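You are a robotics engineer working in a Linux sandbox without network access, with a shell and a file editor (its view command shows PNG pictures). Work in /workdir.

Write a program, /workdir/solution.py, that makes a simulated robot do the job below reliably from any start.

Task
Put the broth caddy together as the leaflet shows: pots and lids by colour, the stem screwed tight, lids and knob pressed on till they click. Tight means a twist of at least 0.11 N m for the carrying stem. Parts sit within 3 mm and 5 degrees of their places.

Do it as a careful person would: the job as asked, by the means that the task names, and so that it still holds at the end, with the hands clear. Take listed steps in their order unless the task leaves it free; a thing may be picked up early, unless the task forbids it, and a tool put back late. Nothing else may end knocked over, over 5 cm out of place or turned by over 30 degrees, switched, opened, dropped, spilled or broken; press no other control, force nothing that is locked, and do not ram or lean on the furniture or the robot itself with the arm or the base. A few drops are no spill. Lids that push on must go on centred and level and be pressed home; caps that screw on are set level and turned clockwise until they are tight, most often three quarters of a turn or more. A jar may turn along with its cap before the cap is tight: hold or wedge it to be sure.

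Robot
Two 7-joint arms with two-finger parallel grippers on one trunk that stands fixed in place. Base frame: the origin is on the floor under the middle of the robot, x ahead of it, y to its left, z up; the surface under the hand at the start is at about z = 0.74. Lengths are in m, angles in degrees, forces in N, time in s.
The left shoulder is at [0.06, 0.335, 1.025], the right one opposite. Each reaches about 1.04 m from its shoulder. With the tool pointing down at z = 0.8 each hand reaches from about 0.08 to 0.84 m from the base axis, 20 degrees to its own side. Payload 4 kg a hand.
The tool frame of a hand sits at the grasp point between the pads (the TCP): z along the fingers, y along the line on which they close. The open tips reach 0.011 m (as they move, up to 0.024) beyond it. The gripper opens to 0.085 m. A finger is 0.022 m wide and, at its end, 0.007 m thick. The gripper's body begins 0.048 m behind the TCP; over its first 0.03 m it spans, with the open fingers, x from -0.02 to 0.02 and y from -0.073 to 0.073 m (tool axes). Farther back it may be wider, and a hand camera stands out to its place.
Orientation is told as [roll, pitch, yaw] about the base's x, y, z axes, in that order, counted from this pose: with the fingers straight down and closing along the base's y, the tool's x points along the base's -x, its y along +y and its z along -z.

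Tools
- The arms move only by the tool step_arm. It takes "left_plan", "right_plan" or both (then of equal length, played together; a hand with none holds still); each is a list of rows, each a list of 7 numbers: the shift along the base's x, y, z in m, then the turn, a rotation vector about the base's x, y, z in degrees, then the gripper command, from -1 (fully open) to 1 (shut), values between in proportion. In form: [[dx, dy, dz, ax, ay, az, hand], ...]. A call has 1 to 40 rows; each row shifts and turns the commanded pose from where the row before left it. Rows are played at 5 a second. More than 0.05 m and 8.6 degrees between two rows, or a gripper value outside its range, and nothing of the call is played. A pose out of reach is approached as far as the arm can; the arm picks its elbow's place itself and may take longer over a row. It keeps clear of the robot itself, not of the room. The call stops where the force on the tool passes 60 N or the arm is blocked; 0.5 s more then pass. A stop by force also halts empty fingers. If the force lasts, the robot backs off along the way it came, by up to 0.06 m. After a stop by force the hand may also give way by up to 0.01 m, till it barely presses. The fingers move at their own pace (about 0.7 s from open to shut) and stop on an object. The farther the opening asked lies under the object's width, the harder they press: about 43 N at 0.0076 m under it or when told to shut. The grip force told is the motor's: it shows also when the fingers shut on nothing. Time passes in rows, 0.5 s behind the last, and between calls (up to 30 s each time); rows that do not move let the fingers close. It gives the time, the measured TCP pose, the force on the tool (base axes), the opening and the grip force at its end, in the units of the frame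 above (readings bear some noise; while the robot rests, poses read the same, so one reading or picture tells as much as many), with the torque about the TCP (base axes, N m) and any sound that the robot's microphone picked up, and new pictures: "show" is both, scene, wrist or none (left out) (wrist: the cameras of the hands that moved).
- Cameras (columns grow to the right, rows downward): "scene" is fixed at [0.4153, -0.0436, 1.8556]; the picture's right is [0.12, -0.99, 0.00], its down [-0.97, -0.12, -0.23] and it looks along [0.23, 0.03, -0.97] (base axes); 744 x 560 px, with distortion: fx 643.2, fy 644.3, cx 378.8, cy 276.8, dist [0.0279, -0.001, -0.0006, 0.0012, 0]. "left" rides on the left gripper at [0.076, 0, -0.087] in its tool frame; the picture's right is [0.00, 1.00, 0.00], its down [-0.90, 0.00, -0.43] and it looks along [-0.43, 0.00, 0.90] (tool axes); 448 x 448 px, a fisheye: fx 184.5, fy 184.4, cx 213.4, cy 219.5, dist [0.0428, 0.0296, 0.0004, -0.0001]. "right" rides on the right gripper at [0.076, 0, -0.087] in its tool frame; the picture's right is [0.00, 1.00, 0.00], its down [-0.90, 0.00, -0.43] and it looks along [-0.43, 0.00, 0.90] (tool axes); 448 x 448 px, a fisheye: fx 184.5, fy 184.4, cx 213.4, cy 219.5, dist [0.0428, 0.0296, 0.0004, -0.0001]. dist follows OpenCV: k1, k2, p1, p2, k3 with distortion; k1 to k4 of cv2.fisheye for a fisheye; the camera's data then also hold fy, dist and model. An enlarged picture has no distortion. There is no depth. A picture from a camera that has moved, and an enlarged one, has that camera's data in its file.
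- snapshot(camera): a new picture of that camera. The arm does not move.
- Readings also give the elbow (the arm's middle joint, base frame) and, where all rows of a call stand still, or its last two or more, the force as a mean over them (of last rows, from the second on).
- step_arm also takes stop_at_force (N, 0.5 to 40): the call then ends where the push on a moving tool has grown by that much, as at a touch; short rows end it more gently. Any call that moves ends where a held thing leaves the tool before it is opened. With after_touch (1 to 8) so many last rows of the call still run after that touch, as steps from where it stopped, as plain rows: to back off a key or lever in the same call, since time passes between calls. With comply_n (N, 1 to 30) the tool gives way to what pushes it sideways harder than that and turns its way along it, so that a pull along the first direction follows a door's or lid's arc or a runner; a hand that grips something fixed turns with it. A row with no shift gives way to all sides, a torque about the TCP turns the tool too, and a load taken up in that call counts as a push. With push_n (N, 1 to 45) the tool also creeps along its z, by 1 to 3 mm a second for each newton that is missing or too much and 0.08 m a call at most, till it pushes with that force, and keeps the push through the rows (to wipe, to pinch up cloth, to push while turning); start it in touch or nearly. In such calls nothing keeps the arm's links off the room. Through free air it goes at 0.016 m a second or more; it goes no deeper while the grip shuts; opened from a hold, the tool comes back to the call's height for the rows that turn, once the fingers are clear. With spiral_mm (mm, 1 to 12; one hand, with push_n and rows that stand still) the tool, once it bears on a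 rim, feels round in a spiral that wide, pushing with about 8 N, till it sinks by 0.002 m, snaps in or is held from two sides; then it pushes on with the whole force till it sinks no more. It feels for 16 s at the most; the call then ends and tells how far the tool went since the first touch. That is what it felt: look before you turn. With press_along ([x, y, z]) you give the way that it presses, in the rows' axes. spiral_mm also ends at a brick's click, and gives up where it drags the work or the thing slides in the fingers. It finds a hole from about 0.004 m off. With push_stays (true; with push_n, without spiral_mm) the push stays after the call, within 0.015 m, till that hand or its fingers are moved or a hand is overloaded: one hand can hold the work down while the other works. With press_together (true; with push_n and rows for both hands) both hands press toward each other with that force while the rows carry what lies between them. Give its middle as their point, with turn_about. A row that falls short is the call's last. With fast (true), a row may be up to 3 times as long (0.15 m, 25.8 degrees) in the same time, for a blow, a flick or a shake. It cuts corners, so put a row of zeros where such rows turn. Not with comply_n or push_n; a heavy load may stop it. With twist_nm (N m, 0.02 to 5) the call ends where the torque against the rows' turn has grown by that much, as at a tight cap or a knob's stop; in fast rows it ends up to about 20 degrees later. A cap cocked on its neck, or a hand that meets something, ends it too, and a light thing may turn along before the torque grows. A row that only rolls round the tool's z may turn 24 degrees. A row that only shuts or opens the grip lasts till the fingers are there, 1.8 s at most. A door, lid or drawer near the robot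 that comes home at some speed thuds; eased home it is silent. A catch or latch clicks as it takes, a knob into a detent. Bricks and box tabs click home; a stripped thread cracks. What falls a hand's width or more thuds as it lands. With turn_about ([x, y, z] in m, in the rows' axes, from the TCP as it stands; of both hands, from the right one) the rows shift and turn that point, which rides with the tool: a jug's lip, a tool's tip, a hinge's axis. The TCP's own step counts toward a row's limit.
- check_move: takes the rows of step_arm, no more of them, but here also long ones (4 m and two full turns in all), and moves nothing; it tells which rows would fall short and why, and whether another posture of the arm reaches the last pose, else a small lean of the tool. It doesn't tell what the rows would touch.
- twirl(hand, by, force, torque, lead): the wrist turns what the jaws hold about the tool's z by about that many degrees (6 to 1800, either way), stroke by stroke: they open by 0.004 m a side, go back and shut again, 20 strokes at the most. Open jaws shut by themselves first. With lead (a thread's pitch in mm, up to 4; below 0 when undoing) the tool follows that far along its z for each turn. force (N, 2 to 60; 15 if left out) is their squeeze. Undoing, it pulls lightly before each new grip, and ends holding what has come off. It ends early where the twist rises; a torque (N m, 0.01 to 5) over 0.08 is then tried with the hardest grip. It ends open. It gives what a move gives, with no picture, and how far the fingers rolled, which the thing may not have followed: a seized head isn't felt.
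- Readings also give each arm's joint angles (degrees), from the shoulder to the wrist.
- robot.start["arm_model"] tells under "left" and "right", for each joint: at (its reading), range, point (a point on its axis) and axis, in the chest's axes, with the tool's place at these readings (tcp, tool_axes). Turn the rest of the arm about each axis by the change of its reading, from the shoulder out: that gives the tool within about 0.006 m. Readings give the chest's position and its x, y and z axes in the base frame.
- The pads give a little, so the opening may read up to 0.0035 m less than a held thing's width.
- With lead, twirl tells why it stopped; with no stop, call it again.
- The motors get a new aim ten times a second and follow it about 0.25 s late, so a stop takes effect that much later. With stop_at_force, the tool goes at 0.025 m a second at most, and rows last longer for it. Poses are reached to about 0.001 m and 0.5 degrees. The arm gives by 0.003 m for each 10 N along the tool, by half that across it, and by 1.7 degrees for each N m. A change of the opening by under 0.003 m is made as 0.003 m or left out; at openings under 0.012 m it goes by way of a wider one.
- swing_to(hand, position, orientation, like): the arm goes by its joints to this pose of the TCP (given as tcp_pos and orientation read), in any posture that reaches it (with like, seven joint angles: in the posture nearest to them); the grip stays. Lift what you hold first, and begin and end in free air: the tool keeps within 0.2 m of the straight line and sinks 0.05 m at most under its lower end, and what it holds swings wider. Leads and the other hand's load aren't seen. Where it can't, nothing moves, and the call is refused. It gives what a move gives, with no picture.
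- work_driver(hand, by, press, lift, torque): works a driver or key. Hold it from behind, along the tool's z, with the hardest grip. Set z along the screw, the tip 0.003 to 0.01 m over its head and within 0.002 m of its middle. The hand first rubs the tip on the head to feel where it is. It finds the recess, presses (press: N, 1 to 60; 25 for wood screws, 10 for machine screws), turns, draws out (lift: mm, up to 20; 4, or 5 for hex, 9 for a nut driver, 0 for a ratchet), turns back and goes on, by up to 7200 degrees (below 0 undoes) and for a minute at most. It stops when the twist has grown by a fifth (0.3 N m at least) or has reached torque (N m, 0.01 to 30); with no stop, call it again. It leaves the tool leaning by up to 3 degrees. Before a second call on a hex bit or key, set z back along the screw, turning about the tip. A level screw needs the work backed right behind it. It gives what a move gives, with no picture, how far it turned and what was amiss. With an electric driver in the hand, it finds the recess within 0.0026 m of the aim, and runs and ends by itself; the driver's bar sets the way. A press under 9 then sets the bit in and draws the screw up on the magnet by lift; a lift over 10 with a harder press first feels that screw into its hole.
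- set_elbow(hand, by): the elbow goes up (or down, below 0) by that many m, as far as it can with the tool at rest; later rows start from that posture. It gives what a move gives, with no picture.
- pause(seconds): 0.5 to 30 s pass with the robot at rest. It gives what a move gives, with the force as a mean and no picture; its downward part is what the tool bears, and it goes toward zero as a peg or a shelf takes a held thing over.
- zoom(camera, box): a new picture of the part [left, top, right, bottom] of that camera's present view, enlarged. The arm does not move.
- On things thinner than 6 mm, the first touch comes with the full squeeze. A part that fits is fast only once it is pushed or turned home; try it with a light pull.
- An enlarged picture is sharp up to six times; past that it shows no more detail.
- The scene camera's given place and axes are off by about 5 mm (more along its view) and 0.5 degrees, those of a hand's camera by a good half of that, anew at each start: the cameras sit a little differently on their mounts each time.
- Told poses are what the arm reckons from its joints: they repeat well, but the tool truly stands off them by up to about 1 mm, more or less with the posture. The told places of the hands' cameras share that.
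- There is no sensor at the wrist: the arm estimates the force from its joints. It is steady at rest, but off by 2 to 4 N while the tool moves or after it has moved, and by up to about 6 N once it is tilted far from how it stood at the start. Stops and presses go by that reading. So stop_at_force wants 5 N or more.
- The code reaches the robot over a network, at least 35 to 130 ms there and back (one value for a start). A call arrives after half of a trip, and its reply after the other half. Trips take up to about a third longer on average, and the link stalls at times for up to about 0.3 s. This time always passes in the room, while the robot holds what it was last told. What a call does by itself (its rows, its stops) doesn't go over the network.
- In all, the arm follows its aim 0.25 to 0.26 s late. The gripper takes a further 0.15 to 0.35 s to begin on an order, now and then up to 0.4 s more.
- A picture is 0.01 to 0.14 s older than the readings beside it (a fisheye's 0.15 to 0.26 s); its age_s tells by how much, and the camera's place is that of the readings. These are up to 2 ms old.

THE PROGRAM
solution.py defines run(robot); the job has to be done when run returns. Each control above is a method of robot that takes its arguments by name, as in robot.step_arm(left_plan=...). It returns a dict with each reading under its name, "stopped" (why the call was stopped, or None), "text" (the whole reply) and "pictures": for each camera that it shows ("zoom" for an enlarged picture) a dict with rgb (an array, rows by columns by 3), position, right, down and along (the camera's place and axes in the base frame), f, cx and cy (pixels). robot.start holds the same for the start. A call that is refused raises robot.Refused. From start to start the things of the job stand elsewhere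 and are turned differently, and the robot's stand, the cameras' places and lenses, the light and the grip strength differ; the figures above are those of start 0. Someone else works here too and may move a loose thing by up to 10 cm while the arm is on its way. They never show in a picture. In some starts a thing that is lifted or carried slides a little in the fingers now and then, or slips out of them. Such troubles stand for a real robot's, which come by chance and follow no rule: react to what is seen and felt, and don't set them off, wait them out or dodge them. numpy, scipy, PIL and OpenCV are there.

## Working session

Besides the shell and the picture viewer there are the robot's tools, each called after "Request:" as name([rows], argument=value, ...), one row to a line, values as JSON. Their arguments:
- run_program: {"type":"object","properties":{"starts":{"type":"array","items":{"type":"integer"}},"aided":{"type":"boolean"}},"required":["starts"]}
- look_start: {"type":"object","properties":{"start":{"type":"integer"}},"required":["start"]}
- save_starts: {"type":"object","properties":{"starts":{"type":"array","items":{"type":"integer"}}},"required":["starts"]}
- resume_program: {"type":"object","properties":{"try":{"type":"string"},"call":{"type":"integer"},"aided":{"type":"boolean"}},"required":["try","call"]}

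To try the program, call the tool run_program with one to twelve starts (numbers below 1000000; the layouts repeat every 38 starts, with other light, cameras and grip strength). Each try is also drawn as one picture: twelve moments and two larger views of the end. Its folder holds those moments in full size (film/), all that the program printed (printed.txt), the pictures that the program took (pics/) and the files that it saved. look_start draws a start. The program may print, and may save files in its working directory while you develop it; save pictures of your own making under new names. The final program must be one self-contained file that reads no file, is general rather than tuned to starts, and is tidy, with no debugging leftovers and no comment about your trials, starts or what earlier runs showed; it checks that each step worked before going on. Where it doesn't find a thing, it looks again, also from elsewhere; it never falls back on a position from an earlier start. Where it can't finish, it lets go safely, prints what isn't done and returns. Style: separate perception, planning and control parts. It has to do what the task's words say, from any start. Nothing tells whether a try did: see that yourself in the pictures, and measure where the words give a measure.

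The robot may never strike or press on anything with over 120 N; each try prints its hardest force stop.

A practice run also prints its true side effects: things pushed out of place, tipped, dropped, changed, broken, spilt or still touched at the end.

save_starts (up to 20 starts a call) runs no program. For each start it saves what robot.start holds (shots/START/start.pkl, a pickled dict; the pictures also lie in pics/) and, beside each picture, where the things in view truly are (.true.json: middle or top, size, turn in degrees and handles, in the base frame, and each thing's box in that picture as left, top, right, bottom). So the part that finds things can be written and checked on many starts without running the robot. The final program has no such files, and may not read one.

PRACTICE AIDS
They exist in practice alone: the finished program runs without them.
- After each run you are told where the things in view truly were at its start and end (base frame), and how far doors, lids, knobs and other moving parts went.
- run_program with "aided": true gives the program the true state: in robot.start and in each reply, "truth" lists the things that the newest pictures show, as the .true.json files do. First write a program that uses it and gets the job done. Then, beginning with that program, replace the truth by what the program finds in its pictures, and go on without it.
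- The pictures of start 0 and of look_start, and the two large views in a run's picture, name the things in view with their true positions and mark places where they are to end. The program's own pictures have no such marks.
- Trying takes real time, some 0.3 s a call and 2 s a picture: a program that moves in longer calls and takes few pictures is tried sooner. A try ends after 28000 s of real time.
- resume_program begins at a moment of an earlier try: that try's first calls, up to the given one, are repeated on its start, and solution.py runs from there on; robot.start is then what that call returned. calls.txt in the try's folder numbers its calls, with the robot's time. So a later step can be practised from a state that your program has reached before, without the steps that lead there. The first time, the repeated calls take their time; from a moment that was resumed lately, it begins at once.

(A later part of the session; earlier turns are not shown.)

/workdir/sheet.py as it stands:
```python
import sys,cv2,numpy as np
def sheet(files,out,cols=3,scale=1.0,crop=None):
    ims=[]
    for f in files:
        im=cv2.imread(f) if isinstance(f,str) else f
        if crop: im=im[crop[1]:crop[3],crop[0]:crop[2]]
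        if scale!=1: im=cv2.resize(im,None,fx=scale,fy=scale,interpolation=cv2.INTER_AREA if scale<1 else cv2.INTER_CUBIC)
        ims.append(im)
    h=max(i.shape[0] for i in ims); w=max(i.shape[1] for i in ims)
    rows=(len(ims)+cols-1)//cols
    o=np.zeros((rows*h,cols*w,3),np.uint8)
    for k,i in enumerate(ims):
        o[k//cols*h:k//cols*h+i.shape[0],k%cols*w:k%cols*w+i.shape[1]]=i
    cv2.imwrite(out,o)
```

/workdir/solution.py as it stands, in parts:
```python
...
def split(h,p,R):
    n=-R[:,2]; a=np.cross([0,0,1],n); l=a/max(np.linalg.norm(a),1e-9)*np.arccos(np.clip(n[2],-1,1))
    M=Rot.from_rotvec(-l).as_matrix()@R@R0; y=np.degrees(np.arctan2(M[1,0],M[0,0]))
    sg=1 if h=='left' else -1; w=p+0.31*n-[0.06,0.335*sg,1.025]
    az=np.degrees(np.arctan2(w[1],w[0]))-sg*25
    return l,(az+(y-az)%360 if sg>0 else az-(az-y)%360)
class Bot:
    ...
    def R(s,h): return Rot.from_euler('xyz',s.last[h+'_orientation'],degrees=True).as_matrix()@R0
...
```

```bash
mkdir -p /workdir/src && cd /workdir && cat > src/10_geometry.py <<'E'
# ======================================================================================
# Geometry
# ======================================================================================

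UP = np.array([0.0, 0.0, 1.0])
TOOL_DOWN = np.diag([-1.0, 1.0, -1.0])


def unit(v):
    v = np.asarray(v, float)
    return v / np.maximum(np.linalg.norm(v, axis=-1, keepdims=True), 1e-12)


def norm(v):
    return float(np.linalg.norm(v))


def turn(rotvec):
    return cv2.Rodrigues(np.asarray(rotvec, float))[0]


def turn_of(matrix):
    return Rotation.from_matrix(matrix).as_rotvec()


def turn_z(degrees):
    return turn(UP * np.radians(degrees))


def heading(degrees):
    return np.array([np.cos(np.radians(degrees)), np.sin(np.radians(degrees)), 0.0])


def azimuth(v):
    return float(np.degrees(np.arctan2(v[1], v[0])))


def angle(a, b):
    return float(np.degrees(np.arccos(np.clip(unit(a) @ unit(b), -1, 1))))


def wrap(degrees):
    return (degrees + 180.0) % 360.0 - 180.0


def shortest_turn(a, b):
    """Rotation vector that carries direction a to direction b."""
    axis = np.cross(a, b)
    if norm(axis) < 1e-9:
        axis = np.cross(a, [1.0, 0.0, 0.0] if abs(a[0]) < 0.9 else [0.0, 1.0, 0.0])
    return unit(axis) * np.radians(angle(a, b))


def leaning(tilt, toward):
    """Unit vector that leans from the vertical by `tilt` toward the azimuth `toward`."""
    return np.cos(np.radians(tilt)) * UP + np.sin(np.radians(tilt)) * heading(toward)


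class Pose:
    """A rigid placement. For parts, z is the axis of symmetry and p the middle."""

    def __init__(self, p, R=None):
        self.p = np.array(p, float)
        self.R = np.eye(3) if R is None else np.array(R, float)

    @staticmethod
    def of_part(p, axis):
        return Pose(p, turn(shortest_turn(UP, unit(axis))))

    @staticmethod
    def of_tool(p, yaw, back=UP):
        """Tool pose whose wrist lies in the direction `back` from the fingers."""
        return Pose(p, turn(shortest_turn(UP, unit(back))) @ turn_z(yaw) @ TOOL_DOWN)

    @property
    def axis(self):
        return self.R[:, 2]

    @property
    def tilt(self):
        return angle(self.axis, UP)

    def __matmul__(self, other):
        return Pose(self.p + self.R @ other.p, self.R @ other.R)

    def inverse(self):
        return Pose(-self.R.T @ self.p, self.R.T)

    def to_world(self, points):
        return points @ self.R.T + self.p

    def to_local(self, points):
        return (points - self.p) @ self.R

    def shifted(self, by):
        return Pose(self.p + by, self.R)

    def at_height(self, z):
        return Pose([self.p[0], self.p[1], z], self.R)

    def lean_and_yaw(self):
        """Splits a tool pose into a lean (rotation vector) and a yaw (degrees)."""
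        lean = shortest_turn(UP, -self.axis)
        return lean, azimuth((turn(-lean) @ self.R @ TOOL_DOWN)[:, 0])


E
cat > exp/head.py <<'E'
import cv2
import numpy as np
from scipy.optimize import least_squares
from scipy.spatial.transform import Rotation
import pickle, time
E
cat > exp/bot2.py <<'E'
SH={'left':np.array([0.06,0.335,1.025]),'right':np.array([0.06,-0.335,1.025])}
def posture(h,T):
    S=SH[h]; W=T.p-0.31*T.axis; d=norm(W-S); u=unit(W-S); L1,L2=0.4208,0.3143
    a=(L1**2-L2**2+d*d)/(2*d); b=np.sqrt(max(L1**2-a*a,0))
    up=unit(UP-u*u[2]); out=np.cross(up,u)*(1 if h=='left' else -1)
    E=S+a*u+b*(up*np.cos(.26)+out*np.sin(.26)); f=T.R.T@unit(W-E)
    return d,angle(f,UP),azimuth(f)
def path(h,A,B,step=0.04):
    l0,y0=A.lean_and_yaw(); l1,y1=B.lean_and_yaw(); best=None
    for dy in wrap(y1-y0)+np.array([0,-360,360]):
        n=int(max(1,np.ceil(norm(B.p-A.p)/step),np.ceil(np.hypot(np.degrees(norm(l1-l0)),dy)/8.0)))
        P=[Pose(A.p+(B.p-A.p)*t,turn(l0+(l1-l0)*t)@turn_z(y0+dy*t)@TOOL_DOWN) for t in np.linspace(0,1,n+1)]
        m=np.abs(np.unwrap([posture(h,q)[2] for q in P],period=360)).max()
        if best is None or m<best[0]-1: best=(m,P)
    return best[1]
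def gcmd(w): return float(np.clip(1-2*w/0.085,-1,1))
class Bot:
    def __init__(s,robot):
        s.r=robot; s.last=dict(robot.start); s.g={'left':-1,'right':-1}; s.log=[]; s.f=open('log.txt','w'); s.t0=time.time()
        s.cmd={h:s.T(h) for h in SH}; s.T0=dict(s.cmd)
    def say(s,*a): print(*a,file=s.f,flush=True)
    def up(s,r): s.last.update(r); return r
    def T(s,h): return Pose(s.last[h+'_tcp_pos'],Rotation.from_euler('xyz',s.last[h+'_orientation'],degrees=True).as_matrix()@TOOL_DOWN)
    def brief(s,h,tag=''):
        l=s.last
        s.say(tag,h,'t',l['time_s'],round(time.time()-s.t0),l[h+'_tcp_pos'],l[h+'_orientation'],'err',np.round((s.T(h).p-s.cmd[h].p)*1e3,1),'F',l[h+'_ft_force'],'w',l[h+'_width'],l[h+'_gripper_force'],'stop',(l['stopped'] or '')[:70],[x for x in l['text'].split('\n') if not x.startswith(('left_','right_','chest','time_s','stopped')) and 'joints allow' not in x])
    def go(s,h,B,g=None,step=0.04,still=1,**kw):
        if g is not None: s.g[h]=g
        P=path(h,s.cmd[h],B,step)
        rows=[[float(x) for x in (*(b.p-a.p),*np.degrees(turn_of(b.R@a.R.T)),s.g[h])] for a,b in zip(P,P[1:])]+[[0,0,0,0,0,0,s.g[h]]]*still
        s.cmd[h]=B
        for i in range(0,len(rows),40):
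            r=s.up(s.r.step_arm(**{h+'_plan':rows[i:i+40]},**kw))
            if r['stopped'] or 'out of reach' in r['text']:
                s.brief(h,'!!'); s.cmd[h]=s.T(h); break
        return r
    def grip(s,h,g,**kw):
        s.g[h]=g
        return s.up(s.r.step_arm(**{h+'_plan':[[0,0,0,0,0,0,g]]},**kw))
    def snap(s,cam,name=''):
        r=s.r.snapshot(camera=cam); p=r['pictures'][cam]; s.keep(p,cam,name,r); return r
    def keep(s,p,cam,name,r):
        s.log.append(dict(pic=p,cam=cam,name=name,state={k:v for k,v in s.last.items() if k not in('pictures','text','arm_model','truth')},truth=r.get('truth')))
    def proj(s,cam,P):
        c=s.r.start['pictures'][cam]
        C=Pose(c['position'],np.array([c['right'],c['down'],c['along']]).T)
        if cam!='scene': C=s.T(cam)@s.T0[cam].inverse()@C
        q=C.to_local(np.atleast_2d(P))
        if cam=='scene': return q[:,:2]/q[:,2:]*c['f']+[c['cx'],c['cy']]
        r=np.hypot(q[:,0],q[:,1]); t=np.arctan2(r,q[:,2]); k=c['dist']
        td=t*(1+k[0]*t**2+k[1]*t**4+k[2]*t**6+k[3]*t**8)
        return q[:,:2]*(td/np.maximum(r,1e-9))[:,None]*c['f']+[c['cx'],c['cy']]
    def zoom(s,cam,P,rad,name=''):
        D=np.array([[np.cos(a)*np.cos(e),np.sin(a)*np.cos(e),np.sin(e)] for a in np.arange(0,6.28,.4) for e in(-1,-.5,0,.5,1)])
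        u=s.proj(cam,np.array(P)+rad*D); lo=u.min(0); hi=u.max(0)
        W=[744,560] if cam=='scene' else [448,448]
        return s.zbox(cam,[int(max(0,lo[0])),int(max(0,lo[1])),int(min(W[0],hi[0])),int(min(W[1],hi[1]))],name)
    def zbox(s,cam,box,name):
        try: r=s.r.zoom(camera=cam,box=box)
        except s.r.Refused as e: s.say('refused',box,e); return
        p=r['pictures']['zoom']; s.keep(p,cam,name,r); return r
    def save(s): pickle.dump(dict(start={k:v for k,v in s.r.start.items()},log=s.log),open('log.pkl','wb'))
def truth(r): return {t['name']:t for t in r['truth']}
def reachable(h,p,yaw):
    az=azimuth(SH[h]-p)
    for t in range(0,40,2):
        T=Pose.of_tool(p,yaw,leaning(t,az))
        if posture(h,T)[0]<0.722: return T
    return T
E
cat > exp/e4.py <<'E'
def run(robot):
    b=Bot(robot); T=truth(robot.start)
    sg={'left':1,'right':-1}
    b.go('right',Pose.of_tool([0.62,-0.33,0.96],-90))
    b.go('left',Pose.of_tool([0.62,0.30,0.96],90))
    for h in SH:
        b.brief(h,'survey'); b.up(robot.pause(seconds=0.5)); b.brief(h,'pause')
        T.update(truth(b.snap(h,'survey')))
        b.zbox(h,[110,50,316,256],'surveyzoom')
    b.snap('scene','scene')
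    c=np.array(T['broth caddy']['centre'])
    for h in ('left','right'):
        for y in (30,120,210):
            b.go(h,Pose.of_tool([c[0],c[1],0.90],y*sg[h])); b.brief(h,'cal'); b.say(posture(h,b.T(h)),b.last[h+'_joint angles'])
            b.zoom(h,c,0.108,'caddy')
        b.snap(h,'caddyfish')
        k=0
        for n,t in T.items():
            if ('broth pot' in n or 'stem' in n) if h=='left' else ('pot lid' in n or 'knob' in n):
                p=np.array(t['centre']); k+=1
                if not (t['tilt'] or 'white' in n or 'carrying' in n or 'yellow' in n): continue
                rad=0.055 if 'stem' in n else 0.05 if 'broth' in n else 0.04
                for y in ((130,60) if 'carrying' in n or 'white' in n else (90,)):
                    b.go(h,reachable(h,[p[0],p[1],0.87 if h=='left' else 0.84],y*sg[h])); b.brief(h,n)
                    b.zoom(h,p,rad,n)
        b.go(h,Pose.of_tool([0.55,0.36*sg[h],0.96],60*sg[h])); b.snap(h,'survey2')
    b.log.append(dict(name='truth',truth=T))
    b.save()
E
cat exp/head.py src/10_geometry.py exp/bot2.py exp/e4.py > solution.py
```

```text
(no output)
```

Request:
run_program(starts=[0,2,3,4,5,13,21,27,48,69], aided=true)

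```text
start 0: the program ran to its end; ended at 65 s after 51 calls; force stops 0; side effects: none; picture: runs/008_start0/film.png
truly, at the start (base frame, m): broth caddy middle [0.669, -0.063, 0.759], turned 13.0 degrees; red broth pot middle [0.667, 0.123, 0.777], turned 101.0 degrees; yellow broth pot middle [0.537, 0.307, 0.777], turned -90.0 degrees; green broth pot middle [0.748, 0.365, 0.774], turned -18.0 degrees; blue broth pot middle [0.643, 0.358, 0.775], turned 178.0 degrees; white broth pot middle [0.546, 0.172, 0.777], turned 2.0 degrees; carrying stem middle [0.79, 0.14, 0.76], turned 57.0 degrees; carrying knob middle [0.773, -0.484, 0.756], turned 180.0 degrees; red pot lid middle [0.584, -0.462, 0.76], turned 39.0 degrees; yellow pot lid middle [0.737, -0.242, 0.76], turned -100.0 degrees; green pot lid middle [0.66, -0.272, 0.76], turned -90.0 degrees; blue pot lid middle [0.681, -0.374, 0.76], turned 162.0 degrees; white pot lid middle [0.563, -0.292, 0.76], turned -12.0 degrees; lid board middle [0.68, -0.332, 0.744], turned -90.0 degrees; pot board middle [0.68, 0.212, 0.744], turned -90.0 degrees
truly, at the end (base frame, m): broth caddy middle [0.669, -0.063, 0.759], turned 13.0 degrees; red broth pot middle [0.667, 0.123, 0.777], turned 101.0 degrees; yellow broth pot middle [0.537, 0.307, 0.777], turned -90.0 degrees; green broth pot middle [0.748, 0.365, 0.774], turned -18.0 degrees; blue broth pot middle [0.643, 0.358, 0.775], turned 178.0 degrees; white broth pot middle [0.546, 0.172, 0.777], turned 2.0 degrees; carrying stem middle [0.79, 0.14, 0.76], turned 57.0 degrees; carrying knob middle [0.773, -0.484, 0.756], turned 180.0 degrees; red pot lid middle [0.584, -0.462, 0.76], turned 39.0 degrees; yellow pot lid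 middle [0.737, -0.242, 0.76], turned -100.0 degrees; green pot lid middle [0.66, -0.272, 0.76], turned -90.0 degrees; blue pot lid middle [0.681, -0.374, 0.76], turned 162.0 degrees; white pot lid middle [0.563, -0.292, 0.76], turned -12.0 degrees; lid board middle [0.68, -0.332, 0.744], turned -90.0 degrees; pot board middle [0.68, 0.212, 0.744], turned -90.0 degrees; broth cube pack middle [0.56, 0.66, 0.749], turned -6.0 degrees
truly, parts that move: brown mailer right inner wall turns from 90 (shut) to 0 (open) degrees: 0 at the start, 0 to 0 on the way, 0 at the end

start 2: the program ran to its end; ended at 63 s after 49 calls; force stops 0; side effects: none; picture: runs/008_start2/film.png
truly, at the start (base frame, m): broth caddy middle [0.591, -0.066, 0.759], turned -86.0 degrees; red broth pot middle [0.61, 0.152, 0.777], turned -90.0 degrees; yellow broth pot middle [0.477, 0.323, 0.777], turned 68.0 degrees; green broth pot middle [0.635, 0.254, 0.777], turned 129.0 degrees; blue broth pot middle [0.561, 0.364, 0.774], turned -161.0 degrees; white broth pot middle [0.45, 0.126, 0.773], turned -116.0 degrees; carrying stem middle [0.716, 0.157, 0.76], turned 127.0 degrees; carrying knob middle [0.754, -0.447, 0.76], turned 173.0 degrees; red pot lid middle [0.485, -0.401, 0.76], turned 167.0 degrees; yellow pot lid middle [0.736, -0.26, 0.76], turned 30.0 degrees; green pot lid middle [0.61, -0.272, 0.76], turned -90.0 degrees; blue pot lid middle [0.675, -0.458, 0.76], turned -164.0 degrees; white pot lid middle [0.543, -0.257, 0.76], turned -5.0 degrees; lid board middle [0.63, -0.332, 0.744], turned -90.0 degrees; pot board middle [0.63, 0.212, 0.744], turned -90.0 degrees
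truly, at the end (base frame, m): broth caddy middle [0.591, -0.066, 0.759], turned -86.0 degrees; red broth pot middle [0.61, 0.152, 0.777], turned -90.0 degrees; yellow broth pot middle [0.477, 0.323, 0.777], turned 68.0 degrees; green broth pot middle [0.635, 0.254, 0.777], turned 129.0 degrees; blue broth pot middle [0.561, 0.364, 0.774], turned -161.0 degrees; white broth pot middle [0.45, 0.126, 0.773], turned -116.0 degrees; carrying stem middle [0.716, 0.157, 0.76], turned 127.0 degrees; carrying knob middle [0.754, -0.447, 0.76], turned 173.0 degrees; red pot lid middle [0.485, -0.401, 0.76], turned 167.0 degrees; yellow pot lid middle [0.736, -0.26, 0.76], turned 30.0 degrees; green pot lid middle [0.61, -0.272, 0.76], turned -90.0 degrees; blue pot lid middle [0.675, -0.458, 0.76], turned -164.0 degrees; white pot lid middle [0.543, -0.257, 0.76], turned -5.0 degrees; lid board middle [0.63, -0.332, 0.744], turned -90.0 degrees; pot board middle [0.63, 0.212, 0.744], turned -90.0 degrees; broth cube pack middle [0.51, 0.66, 0.749], turned -6.0 degrees

start 3: the program ran to its end; ended at 62 s after 49 calls; force stops 0; side effects: none; picture: runs/008_start3/film.png
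truly, at the start (base frame, m): broth caddy middle [0.632, -0.013, 0.759], turned -90.0 degrees; red broth pot middle [0.683, 0.165, 0.777], turned -163.0 degrees; yellow broth pot middle [0.523, 0.242, 0.777], turned -6.0 degrees; green broth pot middle [0.758, 0.268, 0.777], turned 47.0 degrees; blue broth pot middle [0.648, 0.285, 0.777], turned -25.0 degrees; white broth pot middle [0.567, 0.141, 0.777], turned -3.0 degrees; carrying stem middle [0.821, 0.137, 0.76], turned 137.0 degrees; carrying knob middle [0.807, -0.389, 0.76], turned -58.0 degrees; red pot lid middle [0.574, -0.412, 0.76], turned -59.0 degrees; yellow pot lid middle [0.756, -0.177, 0.76], turned 150.0 degrees; green pot lid middle [0.66, -0.222, 0.76], turned -90.0 degrees; blue pot lid middle [0.723, -0.427, 0.757], turned 116.0 degrees; white pot lid middle [0.549, -0.222, 0.76], turned 135.0 degrees; lid board middle [0.68, -0.282, 0.744], turned -90.0 degrees; pot board middle [0.68, 0.262, 0.744], turned -90.0 degrees
truly, at the end (base frame, m): broth caddy middle [0.632, -0.013, 0.759], turned -90.0 degrees; red broth pot middle [0.683, 0.165, 0.777], turned -163.0 degrees; yellow broth pot middle [0.523, 0.242, 0.777], turned -6.0 degrees; green broth pot middle [0.758, 0.268, 0.777], turned 47.0 degrees; blue broth pot middle [0.648, 0.285, 0.777], turned -25.0 degrees; white broth pot middle [0.567, 0.141, 0.777], turned -3.0 degrees; carrying stem middle [0.821, 0.137, 0.76], turned 137.0 degrees; carrying knob middle [0.807, -0.389, 0.76], turned -58.0 degrees; red pot lid middle [0.574, -0.412, 0.76], turned -59.0 degrees; yellow pot lid middle [0.756, -0.177, 0.76], turned 150.0 degrees; green pot lid middle [0.66, -0.222, 0.76], turned -90.0 degrees; blue pot lid middle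 [0.723, -0.427, 0.757], turned 116.0 degrees; white pot lid middle [0.549, -0.222, 0.76], turned 135.0 degrees; lid board middle [0.68, -0.282, 0.744], turned -90.0 degrees; pot board middle [0.68, 0.262, 0.744], turned -90.0 degrees; broth cube pack middle [0.56, 0.71, 0.749], turned -6.0 degrees

start 4: the program ran to its end; ended at 59 s after 47 calls; force stops 0; side effects: none; picture: runs/008_start4/film.png
truly, at the start (base frame, m): broth caddy middle [0.584, -0.068, 0.759], turned -91.0 degrees; red broth pot middle [0.642, 0.103, 0.777], turned 2.0 degrees; yellow broth pot middle [0.498, 0.242, 0.777], turned -137.0 degrees; green broth pot middle [0.73, 0.228, 0.777], turned -72.0 degrees; blue broth pot middle [0.63, 0.212, 0.777], turned -104.0 degrees; white broth pot middle [0.557, 0.131, 0.777], turned -87.0 degrees; carrying stem middle [0.742, 0.053, 0.756], turned -41.0 degrees; carrying knob middle [0.77, -0.38, 0.76], turned -96.0 degrees; red pot lid middle [0.477, -0.362, 0.76], turned -50.0 degrees; yellow pot lid middle [0.7, -0.272, 0.76], turned -90.0 degrees; green pot lid middle [0.61, -0.272, 0.76], turned -90.0 degrees; blue pot lid middle [0.631, -0.399, 0.76], turned 100.0 degrees; white pot lid middle [0.508, -0.235, 0.76], turned -116.0 degrees; lid board middle [0.63, -0.332, 0.744], turned -90.0 degrees; pot board middle [0.63, 0.212, 0.744], turned -90.0 degrees
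truly, at the end (base frame, m): broth caddy middle [0.584, -0.068, 0.759], turned -91.0 degrees; red broth pot middle [0.642, 0.103, 0.777], turned 2.0 degrees; yellow broth pot middle [0.498, 0.242, 0.777], turned -137.0 degrees; green broth pot middle [0.73, 0.228, 0.777], turned -72.0 degrees; blue broth pot middle [0.63, 0.212, 0.777], turned -104.0 degrees; white broth pot middle [0.557, 0.131, 0.777], turned -87.0 degrees; carrying stem middle [0.742, 0.053, 0.756], turned -41.0 degrees; carrying knob middle [0.77, -0.38, 0.76], turned -96.0 degrees; red pot lid middle [0.477, -0.362, 0.76], turned -50.0 degrees; yellow pot lid middle [0.7, -0.272, 0.76], turned -90.0 degrees; green pot lid middle [0.61, -0.272, 0.76], turned -90.0 degrees; blue pot lid middle [0.631, -0.399, 0.76], turned 100.0 degrees; white pot lid middle [0.508, -0.235, 0.76], turned -116.0 degrees; lid board middle [0.63, -0.332, 0.744], turned -90.0 degrees; pot board middle [0.63, 0.212, 0.744], turned -90.0 degrees; broth cube pack middle [0.51, 0.66, 0.749], turned -6.0 degrees

start 5: the program ran to its end; ended at 58 s after 47 calls; force stops 0; side effects: none; picture: runs/008_start5/film.png
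truly, at the start (base frame, m): broth caddy middle [0.64, -0.11, 0.759], turned -90.0 degrees; red broth pot middle [0.66, 0.102, 0.777], turned -90.0 degrees; yellow broth pot middle [0.528, 0.288, 0.777], turned 158.0 degrees; green broth pot middle [0.737, 0.17, 0.777], turned -149.0 degrees; blue broth pot middle [0.647, 0.247, 0.777], turned 76.0 degrees; white broth pot middle [0.506, 0.076, 0.774], turned -91.0 degrees; carrying stem middle [0.739, 0.05, 0.76], turned -117.0 degrees; carrying knob middle [0.772, -0.43, 0.76], turned 75.0 degrees; red pot lid middle [0.568, -0.424, 0.76], turned 31.0 degrees; yellow pot lid middle [0.795, -0.22, 0.752], turned 60.0 degrees; green pot lid middle [0.663, -0.283, 0.76], turned -50.0 degrees; blue pot lid middle [0.679, -0.445, 0.76], turned 4.0 degrees; white pot lid middle [0.569, -0.278, 0.76], turned -67.0 degrees; pot board middle [0.68, 0.162, 0.744], turned -90.0 degrees; lid board middle [0.68, -0.382, 0.744], turned -90.0 degrees
truly, at the end (base frame, m): broth caddy middle [0.64, -0.11, 0.759], turned -90.0 degrees; red broth pot middle [0.66, 0.102, 0.777], turned -90.0 degrees; yellow broth pot middle [0.528, 0.288, 0.777], turned 158.0 degrees; green broth pot middle [0.737, 0.17, 0.777], turned -149.0 degrees; blue broth pot middle [0.647, 0.247, 0.777], turned 76.0 degrees; white broth pot middle [0.506, 0.076, 0.774], turned -91.0 degrees; carrying stem middle [0.739, 0.05, 0.76], turned -117.0 degrees; carrying knob middle [0.772, -0.43, 0.76], turned 75.0 degrees; red pot lid middle [0.568, -0.424, 0.76], turned 31.0 degrees; yellow pot lid middle [0.795, -0.22, 0.752], turned 60.0 degrees; green pot lid middle [0.663, -0.283, 0.76], turned -50.0 degrees; blue pot lid middle [0.679, -0.445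, 0.76], turned 4.0 degrees; white pot lid middle [0.569, -0.278, 0.76], turned -67.0 degrees; lid board middle [0.68, -0.382, 0.744], turned -90.0 degrees; pot board middle [0.68, 0.162, 0.744], turned -90.0 degrees; broth cube pack middle [0.56, 0.61, 0.749], turned -6.0 degrees

start 13: the program ran to its end; ended at 57 s after 47 calls; force stops 0; side effects: none; picture: runs/008_start13/film.png
truly, at the start (base frame, m): broth caddy middle [0.611, 0.007, 0.759], turned -179.0 degrees; red broth pot middle [0.66, 0.202, 0.777], turned -90.0 degrees; yellow broth pot middle [0.592, 0.409, 0.775], turned -147.0 degrees; green broth pot middle [0.786, 0.273, 0.777], turned -23.0 degrees; blue broth pot middle [0.671, 0.284, 0.777], turned -176.0 degrees; white broth pot middle [0.556, 0.227, 0.777], turned 160.0 degrees; carrying stem middle [0.735, 0.071, 0.753], turned 51.0 degrees; carrying knob middle [0.783, -0.351, 0.76], turned -91.0 degrees; red pot lid middle [0.57, -0.342, 0.76], turned -90.0 degrees; yellow pot lid middle [0.774, -0.163, 0.76], turned 89.0 degrees; green pot lid middle [0.66, -0.222, 0.76], turned -90.0 degrees; blue pot lid middle [0.66, -0.37, 0.76], turned -21.0 degrees; white pot lid middle [0.573, -0.257, 0.76], turned 164.0 degrees; pot board middle [0.68, 0.262, 0.744], turned -90.0 degrees; lid board middle [0.68, -0.282, 0.744], turned -90.0 degrees
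truly, at the end (base frame, m): broth caddy middle [0.611, 0.007, 0.759], turned -179.0 degrees; red broth pot middle [0.66, 0.202, 0.777], turned -90.0 degrees; yellow broth pot middle [0.592, 0.409, 0.775], turned -147.0 degrees; green broth pot middle [0.786, 0.273, 0.777], turned -23.0 degrees; blue broth pot middle [0.671, 0.284, 0.777], turned -176.0 degrees; white broth pot middle [0.556, 0.227, 0.777], turned 160.0 degrees; carrying stem middle [0.735, 0.071, 0.753], turned 51.0 degrees; carrying knob middle [0.783, -0.351, 0.76], turned -91.0 degrees; red pot lid middle [0.57, -0.342, 0.76], turned -90.0 degrees; yellow pot lid middle [0.774, -0.163, 0.76], turned 89.0 degrees; green pot lid middle [0.66, -0.222, 0.76], turned -90.0 degrees; blue pot lid middle [0.66, -0.37, 0.76], turned -21.0 degrees; white pot lid middle [0.573, -0.257, 0.76], turned 164.0 degrees; lid board middle [0.68, -0.282, 0.744], turned -90.0 degrees; pot board middle [0.68, 0.262, 0.744], turned -90.0 degrees; broth cube pack middle [0.56, 0.71, 0.749], turned -6.0 degrees

start 21: the program ran to its end; ended at 68 s after 53 calls; force stops 0; side effects: none; picture: runs/008_start21/film.png
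truly, at the start (base frame, m): broth caddy middle [0.587, -0.057, 0.759], turned -97.0 degrees; red broth pot middle [0.61, 0.152, 0.777], turned -90.0 degrees; yellow broth pot middle [0.474, 0.337, 0.777], turned 89.0 degrees; green broth pot middle [0.718, 0.245, 0.777], turned -103.0 degrees; blue broth pot middle [0.57, 0.367, 0.773], turned 95.0 degrees; white broth pot middle [0.459, 0.13, 0.775], turned 142.0 degrees; carrying stem middle [0.705, 0.14, 0.761], turned -33.0 degrees; carrying knob middle [0.731, -0.418, 0.76], turned 74.0 degrees; red pot lid middle [0.526, -0.481, 0.756], turned 60.0 degrees; yellow pot lid middle [0.7, -0.272, 0.76], turned -90.0 degrees; green pot lid middle [0.61, -0.272, 0.76], turned -90.0 degrees; blue pot lid middle [0.656, -0.471, 0.759], turned -133.0 degrees; white pot lid middle [0.531, -0.257, 0.76], turned 175.0 degrees; lid board middle [0.63, -0.332, 0.744], turned -90.0 degrees; pot board middle [0.63, 0.212, 0.744], turned -90.0 degrees
truly, at the end (base frame, m): broth caddy middle [0.587, -0.057, 0.759], turned -97.0 degrees; red broth pot middle [0.61, 0.152, 0.777], turned -90.0 degrees; yellow broth pot middle [0.474, 0.337, 0.777], turned 89.0 degrees; green broth pot middle [0.718, 0.245, 0.777], turned -103.0 degrees; blue broth pot middle [0.57, 0.367, 0.773], turned 95.0 degrees; white broth pot middle [0.459, 0.13, 0.775], turned 142.0 degrees; carrying stem middle [0.705, 0.14, 0.761], turned -33.0 degrees; carrying knob middle [0.731, -0.418, 0.76], turned 74.0 degrees; red pot lid middle [0.526, -0.481, 0.756], turned 60.0 degrees; yellow pot lid middle [0.7, -0.272, 0.76], turned -90.0 degrees; green pot lid middle [0.61, -0.272, 0.76], turned -90.0 degrees; blue pot lid middle [0.656,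 -0.471, 0.759], turned -133.0 degrees; white pot lid middle [0.531, -0.257, 0.76], turned 175.0 degrees; lid board middle [0.63, -0.332, 0.744], turned -90.0 degrees; pot board middle [0.63, 0.212, 0.744], turned -90.0 degrees; broth cube pack middle [0.51, 0.66, 0.749], turned -6.0 degrees

start 27: the program ran to its end; ended at 58 s after 47 calls; force stops 0; side effects: none; picture: runs/008_start27/film.png
truly, at the start (base frame, m): broth caddy middle [0.564, -0.063, 0.759], turned 3.0 degrees; red broth pot middle [0.649, 0.092, 0.777], turned -100.0 degrees; yellow broth pot middle [0.515, 0.227, 0.777], turned 72.0 degrees; green broth pot middle [0.672, 0.294, 0.777], turned -12.0 degrees; blue broth pot middle [0.591, 0.275, 0.777], turned 100.0 degrees; white broth pot middle [0.467, 0.155, 0.777], turned 0.0 degrees; carrying stem middle [0.718, 0.088, 0.76], turned -172.0 degrees; carrying knob middle [0.806, -0.362, 0.759], turned -88.0 degrees; red pot lid middle [0.526, -0.428, 0.76], turned -135.0 degrees; yellow pot lid middle [0.745, -0.2, 0.76], turned -10.0 degrees; green pot lid middle [0.653, -0.229, 0.76], turned 80.0 degrees; blue pot lid middle [0.614, -0.391, 0.76], turned 33.0 degrees; white pot lid middle [0.485, -0.291, 0.76], turned -103.0 degrees; pot board middle [0.621, 0.209, 0.744], turned -92.0 degrees; lid board middle [0.621, -0.325, 0.744], turned -89.0 degrees
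truly, at the end (base frame, m): broth caddy middle [0.564, -0.063, 0.759], turned 3.0 degrees; red broth pot middle [0.649, 0.092, 0.777], turned -100.0 degrees; yellow broth pot middle [0.515, 0.227, 0.777], turned 72.0 degrees; green broth pot middle [0.672, 0.294, 0.777], turned -12.0 degrees; blue broth pot middle [0.591, 0.275, 0.777], turned 100.0 degrees; white broth pot middle [0.467, 0.155, 0.777], turned 0.0 degrees; carrying stem middle [0.718, 0.088, 0.76], turned -172.0 degrees; carrying knob middle [0.806, -0.362, 0.759], turned -88.0 degrees; red pot lid middle [0.526, -0.428, 0.76], turned -135.0 degrees; yellow pot lid middle [0.745, -0.2, 0.76], turned -10.0 degrees; green pot lid middle [0.653, -0.229, 0.76], turned 80.0 degrees; blue pot lid middle [0.614, -0.391, 0.76], turned 33.0 degrees; white pot lid middle [0.485, -0.291, 0.76], turned -103.0 degrees; lid board middle [0.621, -0.325, 0.744], turned -89.0 degrees; pot board middle [0.621, 0.209, 0.744], turned -92.0 degrees; broth cube pack middle [0.51, 0.66, 0.749], turned -6.0 degrees

start 48: the program ran to its end; ended at 57 s after 47 calls; force stops 0; side effects: none; picture: runs/008_start48/film.png
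truly, at the start (base frame, m): broth caddy middle [0.717, -0.055, 0.759], turned 89.0 degrees; red broth pot middle [0.66, 0.152, 0.777], turned -90.0 degrees; yellow broth pot middle [0.545, 0.232, 0.777], turned 162.0 degrees; green broth pot middle [0.758, 0.187, 0.777], turned -136.0 degrees; blue broth pot middle [0.667, 0.234, 0.777], turned -115.0 degrees; white broth pot middle [0.507, 0.119, 0.774], turned -64.0 degrees; carrying stem middle [0.723, 0.098, 0.76], turned 170.0 degrees; carrying knob middle [0.821, -0.428, 0.76], turned 149.0 degrees; red pot lid middle [0.581, -0.333, 0.76], turned -119.0 degrees; yellow pot lid middle [0.77, -0.229, 0.76], turned 178.0 degrees; green pot lid middle [0.66, -0.272, 0.76], turned -90.0 degrees; blue pot lid middle [0.645, -0.462, 0.76], turned -38.0 degrees; white pot lid middle [0.561, -0.233, 0.76], turned 163.0 degrees; lid board middle [0.68, -0.332, 0.744], turned -90.0 degrees; pot board middle [0.68, 0.212, 0.744], turned -90.0 degrees
truly, at the end (base frame, m): broth caddy middle [0.717, -0.055, 0.759], turned 89.0 degrees; red broth pot middle [0.66, 0.152, 0.777], turned -90.0 degrees; yellow broth pot middle [0.545, 0.232, 0.777], turned 162.0 degrees; green broth pot middle [0.758, 0.187, 0.777], turned -136.0 degrees; blue broth pot middle [0.667, 0.234, 0.777], turned -115.0 degrees; white broth pot middle [0.507, 0.119, 0.774], turned -64.0 degrees; carrying stem middle [0.723, 0.098, 0.76], turned 170.0 degrees; carrying knob middle [0.821, -0.428, 0.76], turned 149.0 degrees; red pot lid middle [0.581, -0.333, 0.76], turned -119.0 degrees; yellow pot lid middle [0.77, -0.229, 0.76], turned 178.0 degrees; green pot lid middle [0.66, -0.272, 0.76], turned -90.0 degrees; blue pot lid middle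 [0.645, -0.462, 0.76], turned -38.0 degrees; white pot lid middle [0.561, -0.233, 0.76], turned 163.0 degrees; lid board middle [0.68, -0.332, 0.744], turned -90.0 degrees; pot board middle [0.68, 0.212, 0.744], turned -90.0 degrees; broth cube pack middle [0.56, 0.66, 0.749], turned -6.0 degrees

start 69: the program ran to its end; ended at 61 s after 49 calls; force stops 0; side effects: none; picture: runs/008_start69/film.png
truly, at the start (base frame, m): broth caddy middle [0.649, -0.013, 0.759], turned -5.0 degrees; red broth pot middle [0.657, 0.146, 0.777], turned 29.0 degrees; yellow broth pot middle [0.452, 0.32, 0.774], turned -179.0 degrees; green broth pot middle [0.696, 0.391, 0.777], turned -44.0 degrees; blue broth pot middle [0.577, 0.341, 0.777], turned -46.0 degrees; white broth pot middle [0.509, 0.238, 0.777], turned -120.0 degrees; carrying stem middle [0.726, 0.185, 0.76], turned 120.0 degrees; carrying knob middle [0.727, -0.434, 0.756], turned -22.0 degrees; red pot lid middle [0.483, -0.425, 0.758], turned 79.0 degrees; yellow pot lid middle [0.693, -0.198, 0.76], turned 52.0 degrees; green pot lid middle [0.61, -0.222, 0.76], turned -90.0 degrees; blue pot lid middle [0.536, -0.314, 0.76], turned 110.0 degrees; white pot lid middle [0.502, -0.205, 0.76], turned 75.0 degrees; pot board middle [0.63, 0.262, 0.744], turned -90.0 degrees; lid board middle [0.63, -0.282, 0.744], turned -90.0 degrees
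truly, at the end (base frame, m): broth caddy middle [0.649, -0.013, 0.759], turned -5.0 degrees; red broth pot middle [0.657, 0.146, 0.777], turned 29.0 degrees; yellow broth pot middle [0.452, 0.32, 0.774], turned -179.0 degrees; green broth pot middle [0.696, 0.391, 0.777], turned -44.0 degrees; blue broth pot middle [0.577, 0.341, 0.777], turned -46.0 degrees; white broth pot middle [0.509, 0.238, 0.777], turned -120.0 degrees; carrying stem middle [0.726, 0.185, 0.76], turned 120.0 degrees; carrying knob middle [0.727, -0.434, 0.756], turned -22.0 degrees; red pot lid middle [0.483, -0.425, 0.758], turned 79.0 degrees; yellow pot lid middle [0.693, -0.198, 0.76], turned 52.0 degrees; green pot lid middle [0.61, -0.222, 0.76], turned -90.0 degrees; blue pot lid middle [0.536, -0.314, 0.76], turned 110.0 degrees; white pot lid middle [0.502, -0.205, 0.76], turned 75.0 degrees; lid board middle [0.63, -0.282, 0.744], turned -90.0 degrees; pot board middle [0.63, 0.262, 0.744], turned -90.0 degrees; broth cube pack middle [0.51, 0.71, 0.749], turned -6.0 degrees
```

```bash
cd /workdir; cut -c1-230 runs/008_start3/log.txt | head -14; grep -h '!!\|refused' runs/008_*/log.txt | cut -c1-330
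```

```text
survey left t 6.4 6 [0.6195, 0.2992, 0.96] [0.1, -0.2, 90.0] err [-0.5 -0.8  0. ] F [1.5, 0.5, 1.8] w 0.0853 0.0 stop  []
pause left t 7.5 8 [0.6194, 0.2991, 0.9603] [0.0, -0.2, 90.0] err [-0.6 -0.9  0.3] F [1.5, 0.4, 1.9] w 0.0853 0.1 stop  []
survey right t 7.5 11 [0.6202, -0.3301, 0.9602] [0.0, 0.1, -90.1] err [ 0.2 -0.1  0.2] F [-0.7, -0.1, 0.8] w 0.0853 0.0 stop  []
pause right t 8.7 12 [0.6202, -0.3301, 0.9602] [0.0, 0.1, -90.1] err [ 0.2 -0.1  0.2] F [-0.7, -0.1, 0.8] w 0.0853 0.1 stop  []
cal left t 11.5 19 [0.6312, -0.0134, 0.8998] [0.1, 0.0, 30.1] err [-0.8 -0.4 -0.2] F [-0.5, -0.2, 2.7] w 0.0853 0.0 stop  []
(0.6945785104013128, 83.99592614901844, -112.87893579473086) [24.3, 59.4, -22.8, 39.3, 19.6, 83.9, 111.3]
cal left t 14.8 24 [0.6321, -0.0137, 0.9002] [0.2, 0.0, 119.9] err [ 0.1 -0.7  0.2] F [-0.8, -0.2, 0.2] w 0.0853 0.0 stop  []
(0.6956196979204802, 84.27724686736526, -23.296529318241035) [28.6, 58.0, -7.3, 39.4, 6.1, 82.8, 26.9]
cal left t 18.0 28 [0.6314, -0.0134, 0.9003] [0.2, -0.1, -150.0] err [-0.6 -0.4  0.3] F [1.8, -0.7, 0.9] w 0.0853 0.0 stop  []
(0.6937527413751076, 83.59727958354298, 66.93909702416715) [33.4, 57.3, 8.6, 40.4, -7.5, 82.5, -57.8]
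yellow broth pot left t 21.9 34 [0.5226, 0.2412, 0.8706] [0.0, 0.2, 89.9] err [-0.4 -0.8  0.6] F [-0.4, 1.2, 0.4] w 0.0853 0.0 stop  []
white broth pot left t 24.0 37 [0.5658, 0.14, 0.8701] [0.0, 0.1, 130.1] err [-1.2 -1.   0.1] F [-1.8, -1.0, 2.2] w 0.0853 0.0 stop  []
white broth pot left t 26.8 41 [0.5659, 0.1402, 0.8698] [-0.1, 0.0, 60.0] err [-1.1 -0.8 -0.2] F [0.1, -0.4, -0.7] w 0.0853 0.0 stop  []
carrying stem left t 29.5 44 [0.8192, 0.1368, 0.8696] [-9.7, 12.8, 128.9] err [-1.8 -0.2 -0.4] F [-0.6, -0.8, 2.3] w 0.0853 0.1 stop  []
!! left t 12.2 22 [0.6659, -0.0443, 0.9031] [-0.3, -0.3, 32.9] err [-3.1 18.7  3.1] F [-0.7, 0.1, -0.5] w 0.0851 0.1 stop  ['left hand out of reach, approached as far as the arm can: row 10 (row 10: joint 4 at its end (1 is at the shoulder); short by 0.019 m and 3.0 degrees)']
!! left t 15.5 28 [0.6657, -0.0509, 0.9006] [-0.8, 0.0, 68.6] err [-3.3 12.1  0.6] F [-0.4, -0.7, -0.7] w 0.0851 0.2 stop  ['left hand out of reach, approached as far as the arm can: row 5 (row 5: joint 4 at its end (1 is at the shoulder); short by 0.003 m and 4.0 degrees)']
!! left t 19.4 36 [0.6652, -0.0567, 0.8993] [-0.1, 1.2, 143.3] err [-3.8  6.3 -0.7] F [-0.8, 0.2, -0.8] w 0.0851 0.0 stop  ['left hand out of reach, approached as far as the arm can: row 10 (row 10: joint 4 at its end (1 is at the shoulder); short by 0.003 m and 4.0 degrees)']
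!! left t 11.5 20 [0.6959, 0.0164, 0.9116] [-0.2, 0.0, 42.2] err [-21.1  71.4  11.6] F [-0.8, -0.7, -1.4] w 0.0853 0.0 stop  ['left hand out of reach, approached as far as the arm can: row 9 (row 9: joint 4 at its end (1 is at the shoulder); short by 0.038 m and 6.0 degrees)']
!! left t 12.9 23 [0.6959, 0.0101, 0.9104] [-0.6, -0.1, 49.8] err [-21.1  65.1  10.4] F [0.7, 0.4, -1.0] w 0.0853 0.1 stop  ['left hand out of reach, approached as far as the arm can: row 2 (row 2: joint 4 at its end (1 is at the shoulder); short by 0.009 m and 8.0 degrees)']
!! left t 14.9 29 [0.6962, 0.0049, 0.909] [-1.0, -0.1, 65.2] err [-20.8  59.9   9. ] F [-0.7, 0.2, -0.9] w 0.0853 0.1 stop  ['left hand out of reach, approached as far as the arm can: row 3 (row 3: joint 4 at its end (1 is at the shoulder); short by 0.005 m and 8.0 degrees)']
!! left t 12.2 23 [0.6382, -0.086, 0.9028] [-0.4, 0.0, 33.8] err [-1.8 24.   2.8] F [1.8, 0.9, 0.3] w 0.0852 0.0 stop  ['left hand out of reach, approached as far as the arm can: row 11 (row 11: joint 4 at its end (1 is at the shoulder); short by 0.025 m and 4.0 degrees)']
!! left t 14.6 27 [0.6368, -0.0909, 0.9009] [-0.6, -0.2, 57.1] err [-3.2 19.1  0.9] F [-0.1, -0.6, -1.8] w 0.0852 0.1 stop  ['left hand out of reach, approached as far as the arm can: row 4 (row 4: joint 4 at its end (1 is at the shoulder); short by 0.004 m and 8.0 degrees)']
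!! left t 18.3 34 [0.636, -0.0977, 0.9006] [-0.6, 0.9, 114.4] err [-4.  12.3  0.6] F [-0.6, 0.3, -1.5] w 0.0852 0.1 stop  ['left hand out of reach, approached as far as the arm can: row 8 (row 8: joint 4 at its end (1 is at the shoulder); short by 0.003 m and 4.0 degrees)']
```

```bash
cd /workdir; cat > data.py <<'E'
import pickle,glob,re
def load(run,s): return pickle.load(open(f'/workdir/runs/{run:03d}_start{s}/log.pkl','rb'))
S8=[0,2,3,4,5,13,21,27,48,69]
E
python3 -c "
from sheet import *
from data import *
ims=[]
for s in (0,5,48,69):
    L=load(8,s)['log']
    ims+=[L[i]['pic']['rgb'][...,::-1] for i in (0,1,2,3)]
    print([ (L[i]['pic']['f'],L[i]['pic']['cx'],L[i]['pic']['cy']) for i in (0,1)])
sheet(ims,'/tmp/a.png',4,1)
"
```

```text
[(184.5, 213.4, 219.5), (275.7, 224.9, 378.0)]
[(184.5, 213.4, 219.5), (275.7, 224.9, 378.0)]
[(184.5, 213.4, 219.5), (275.7, 224.9, 378.0)]
[(184.5, 213.4, 219.5), (275.7, 224.9, 378.0)]
```

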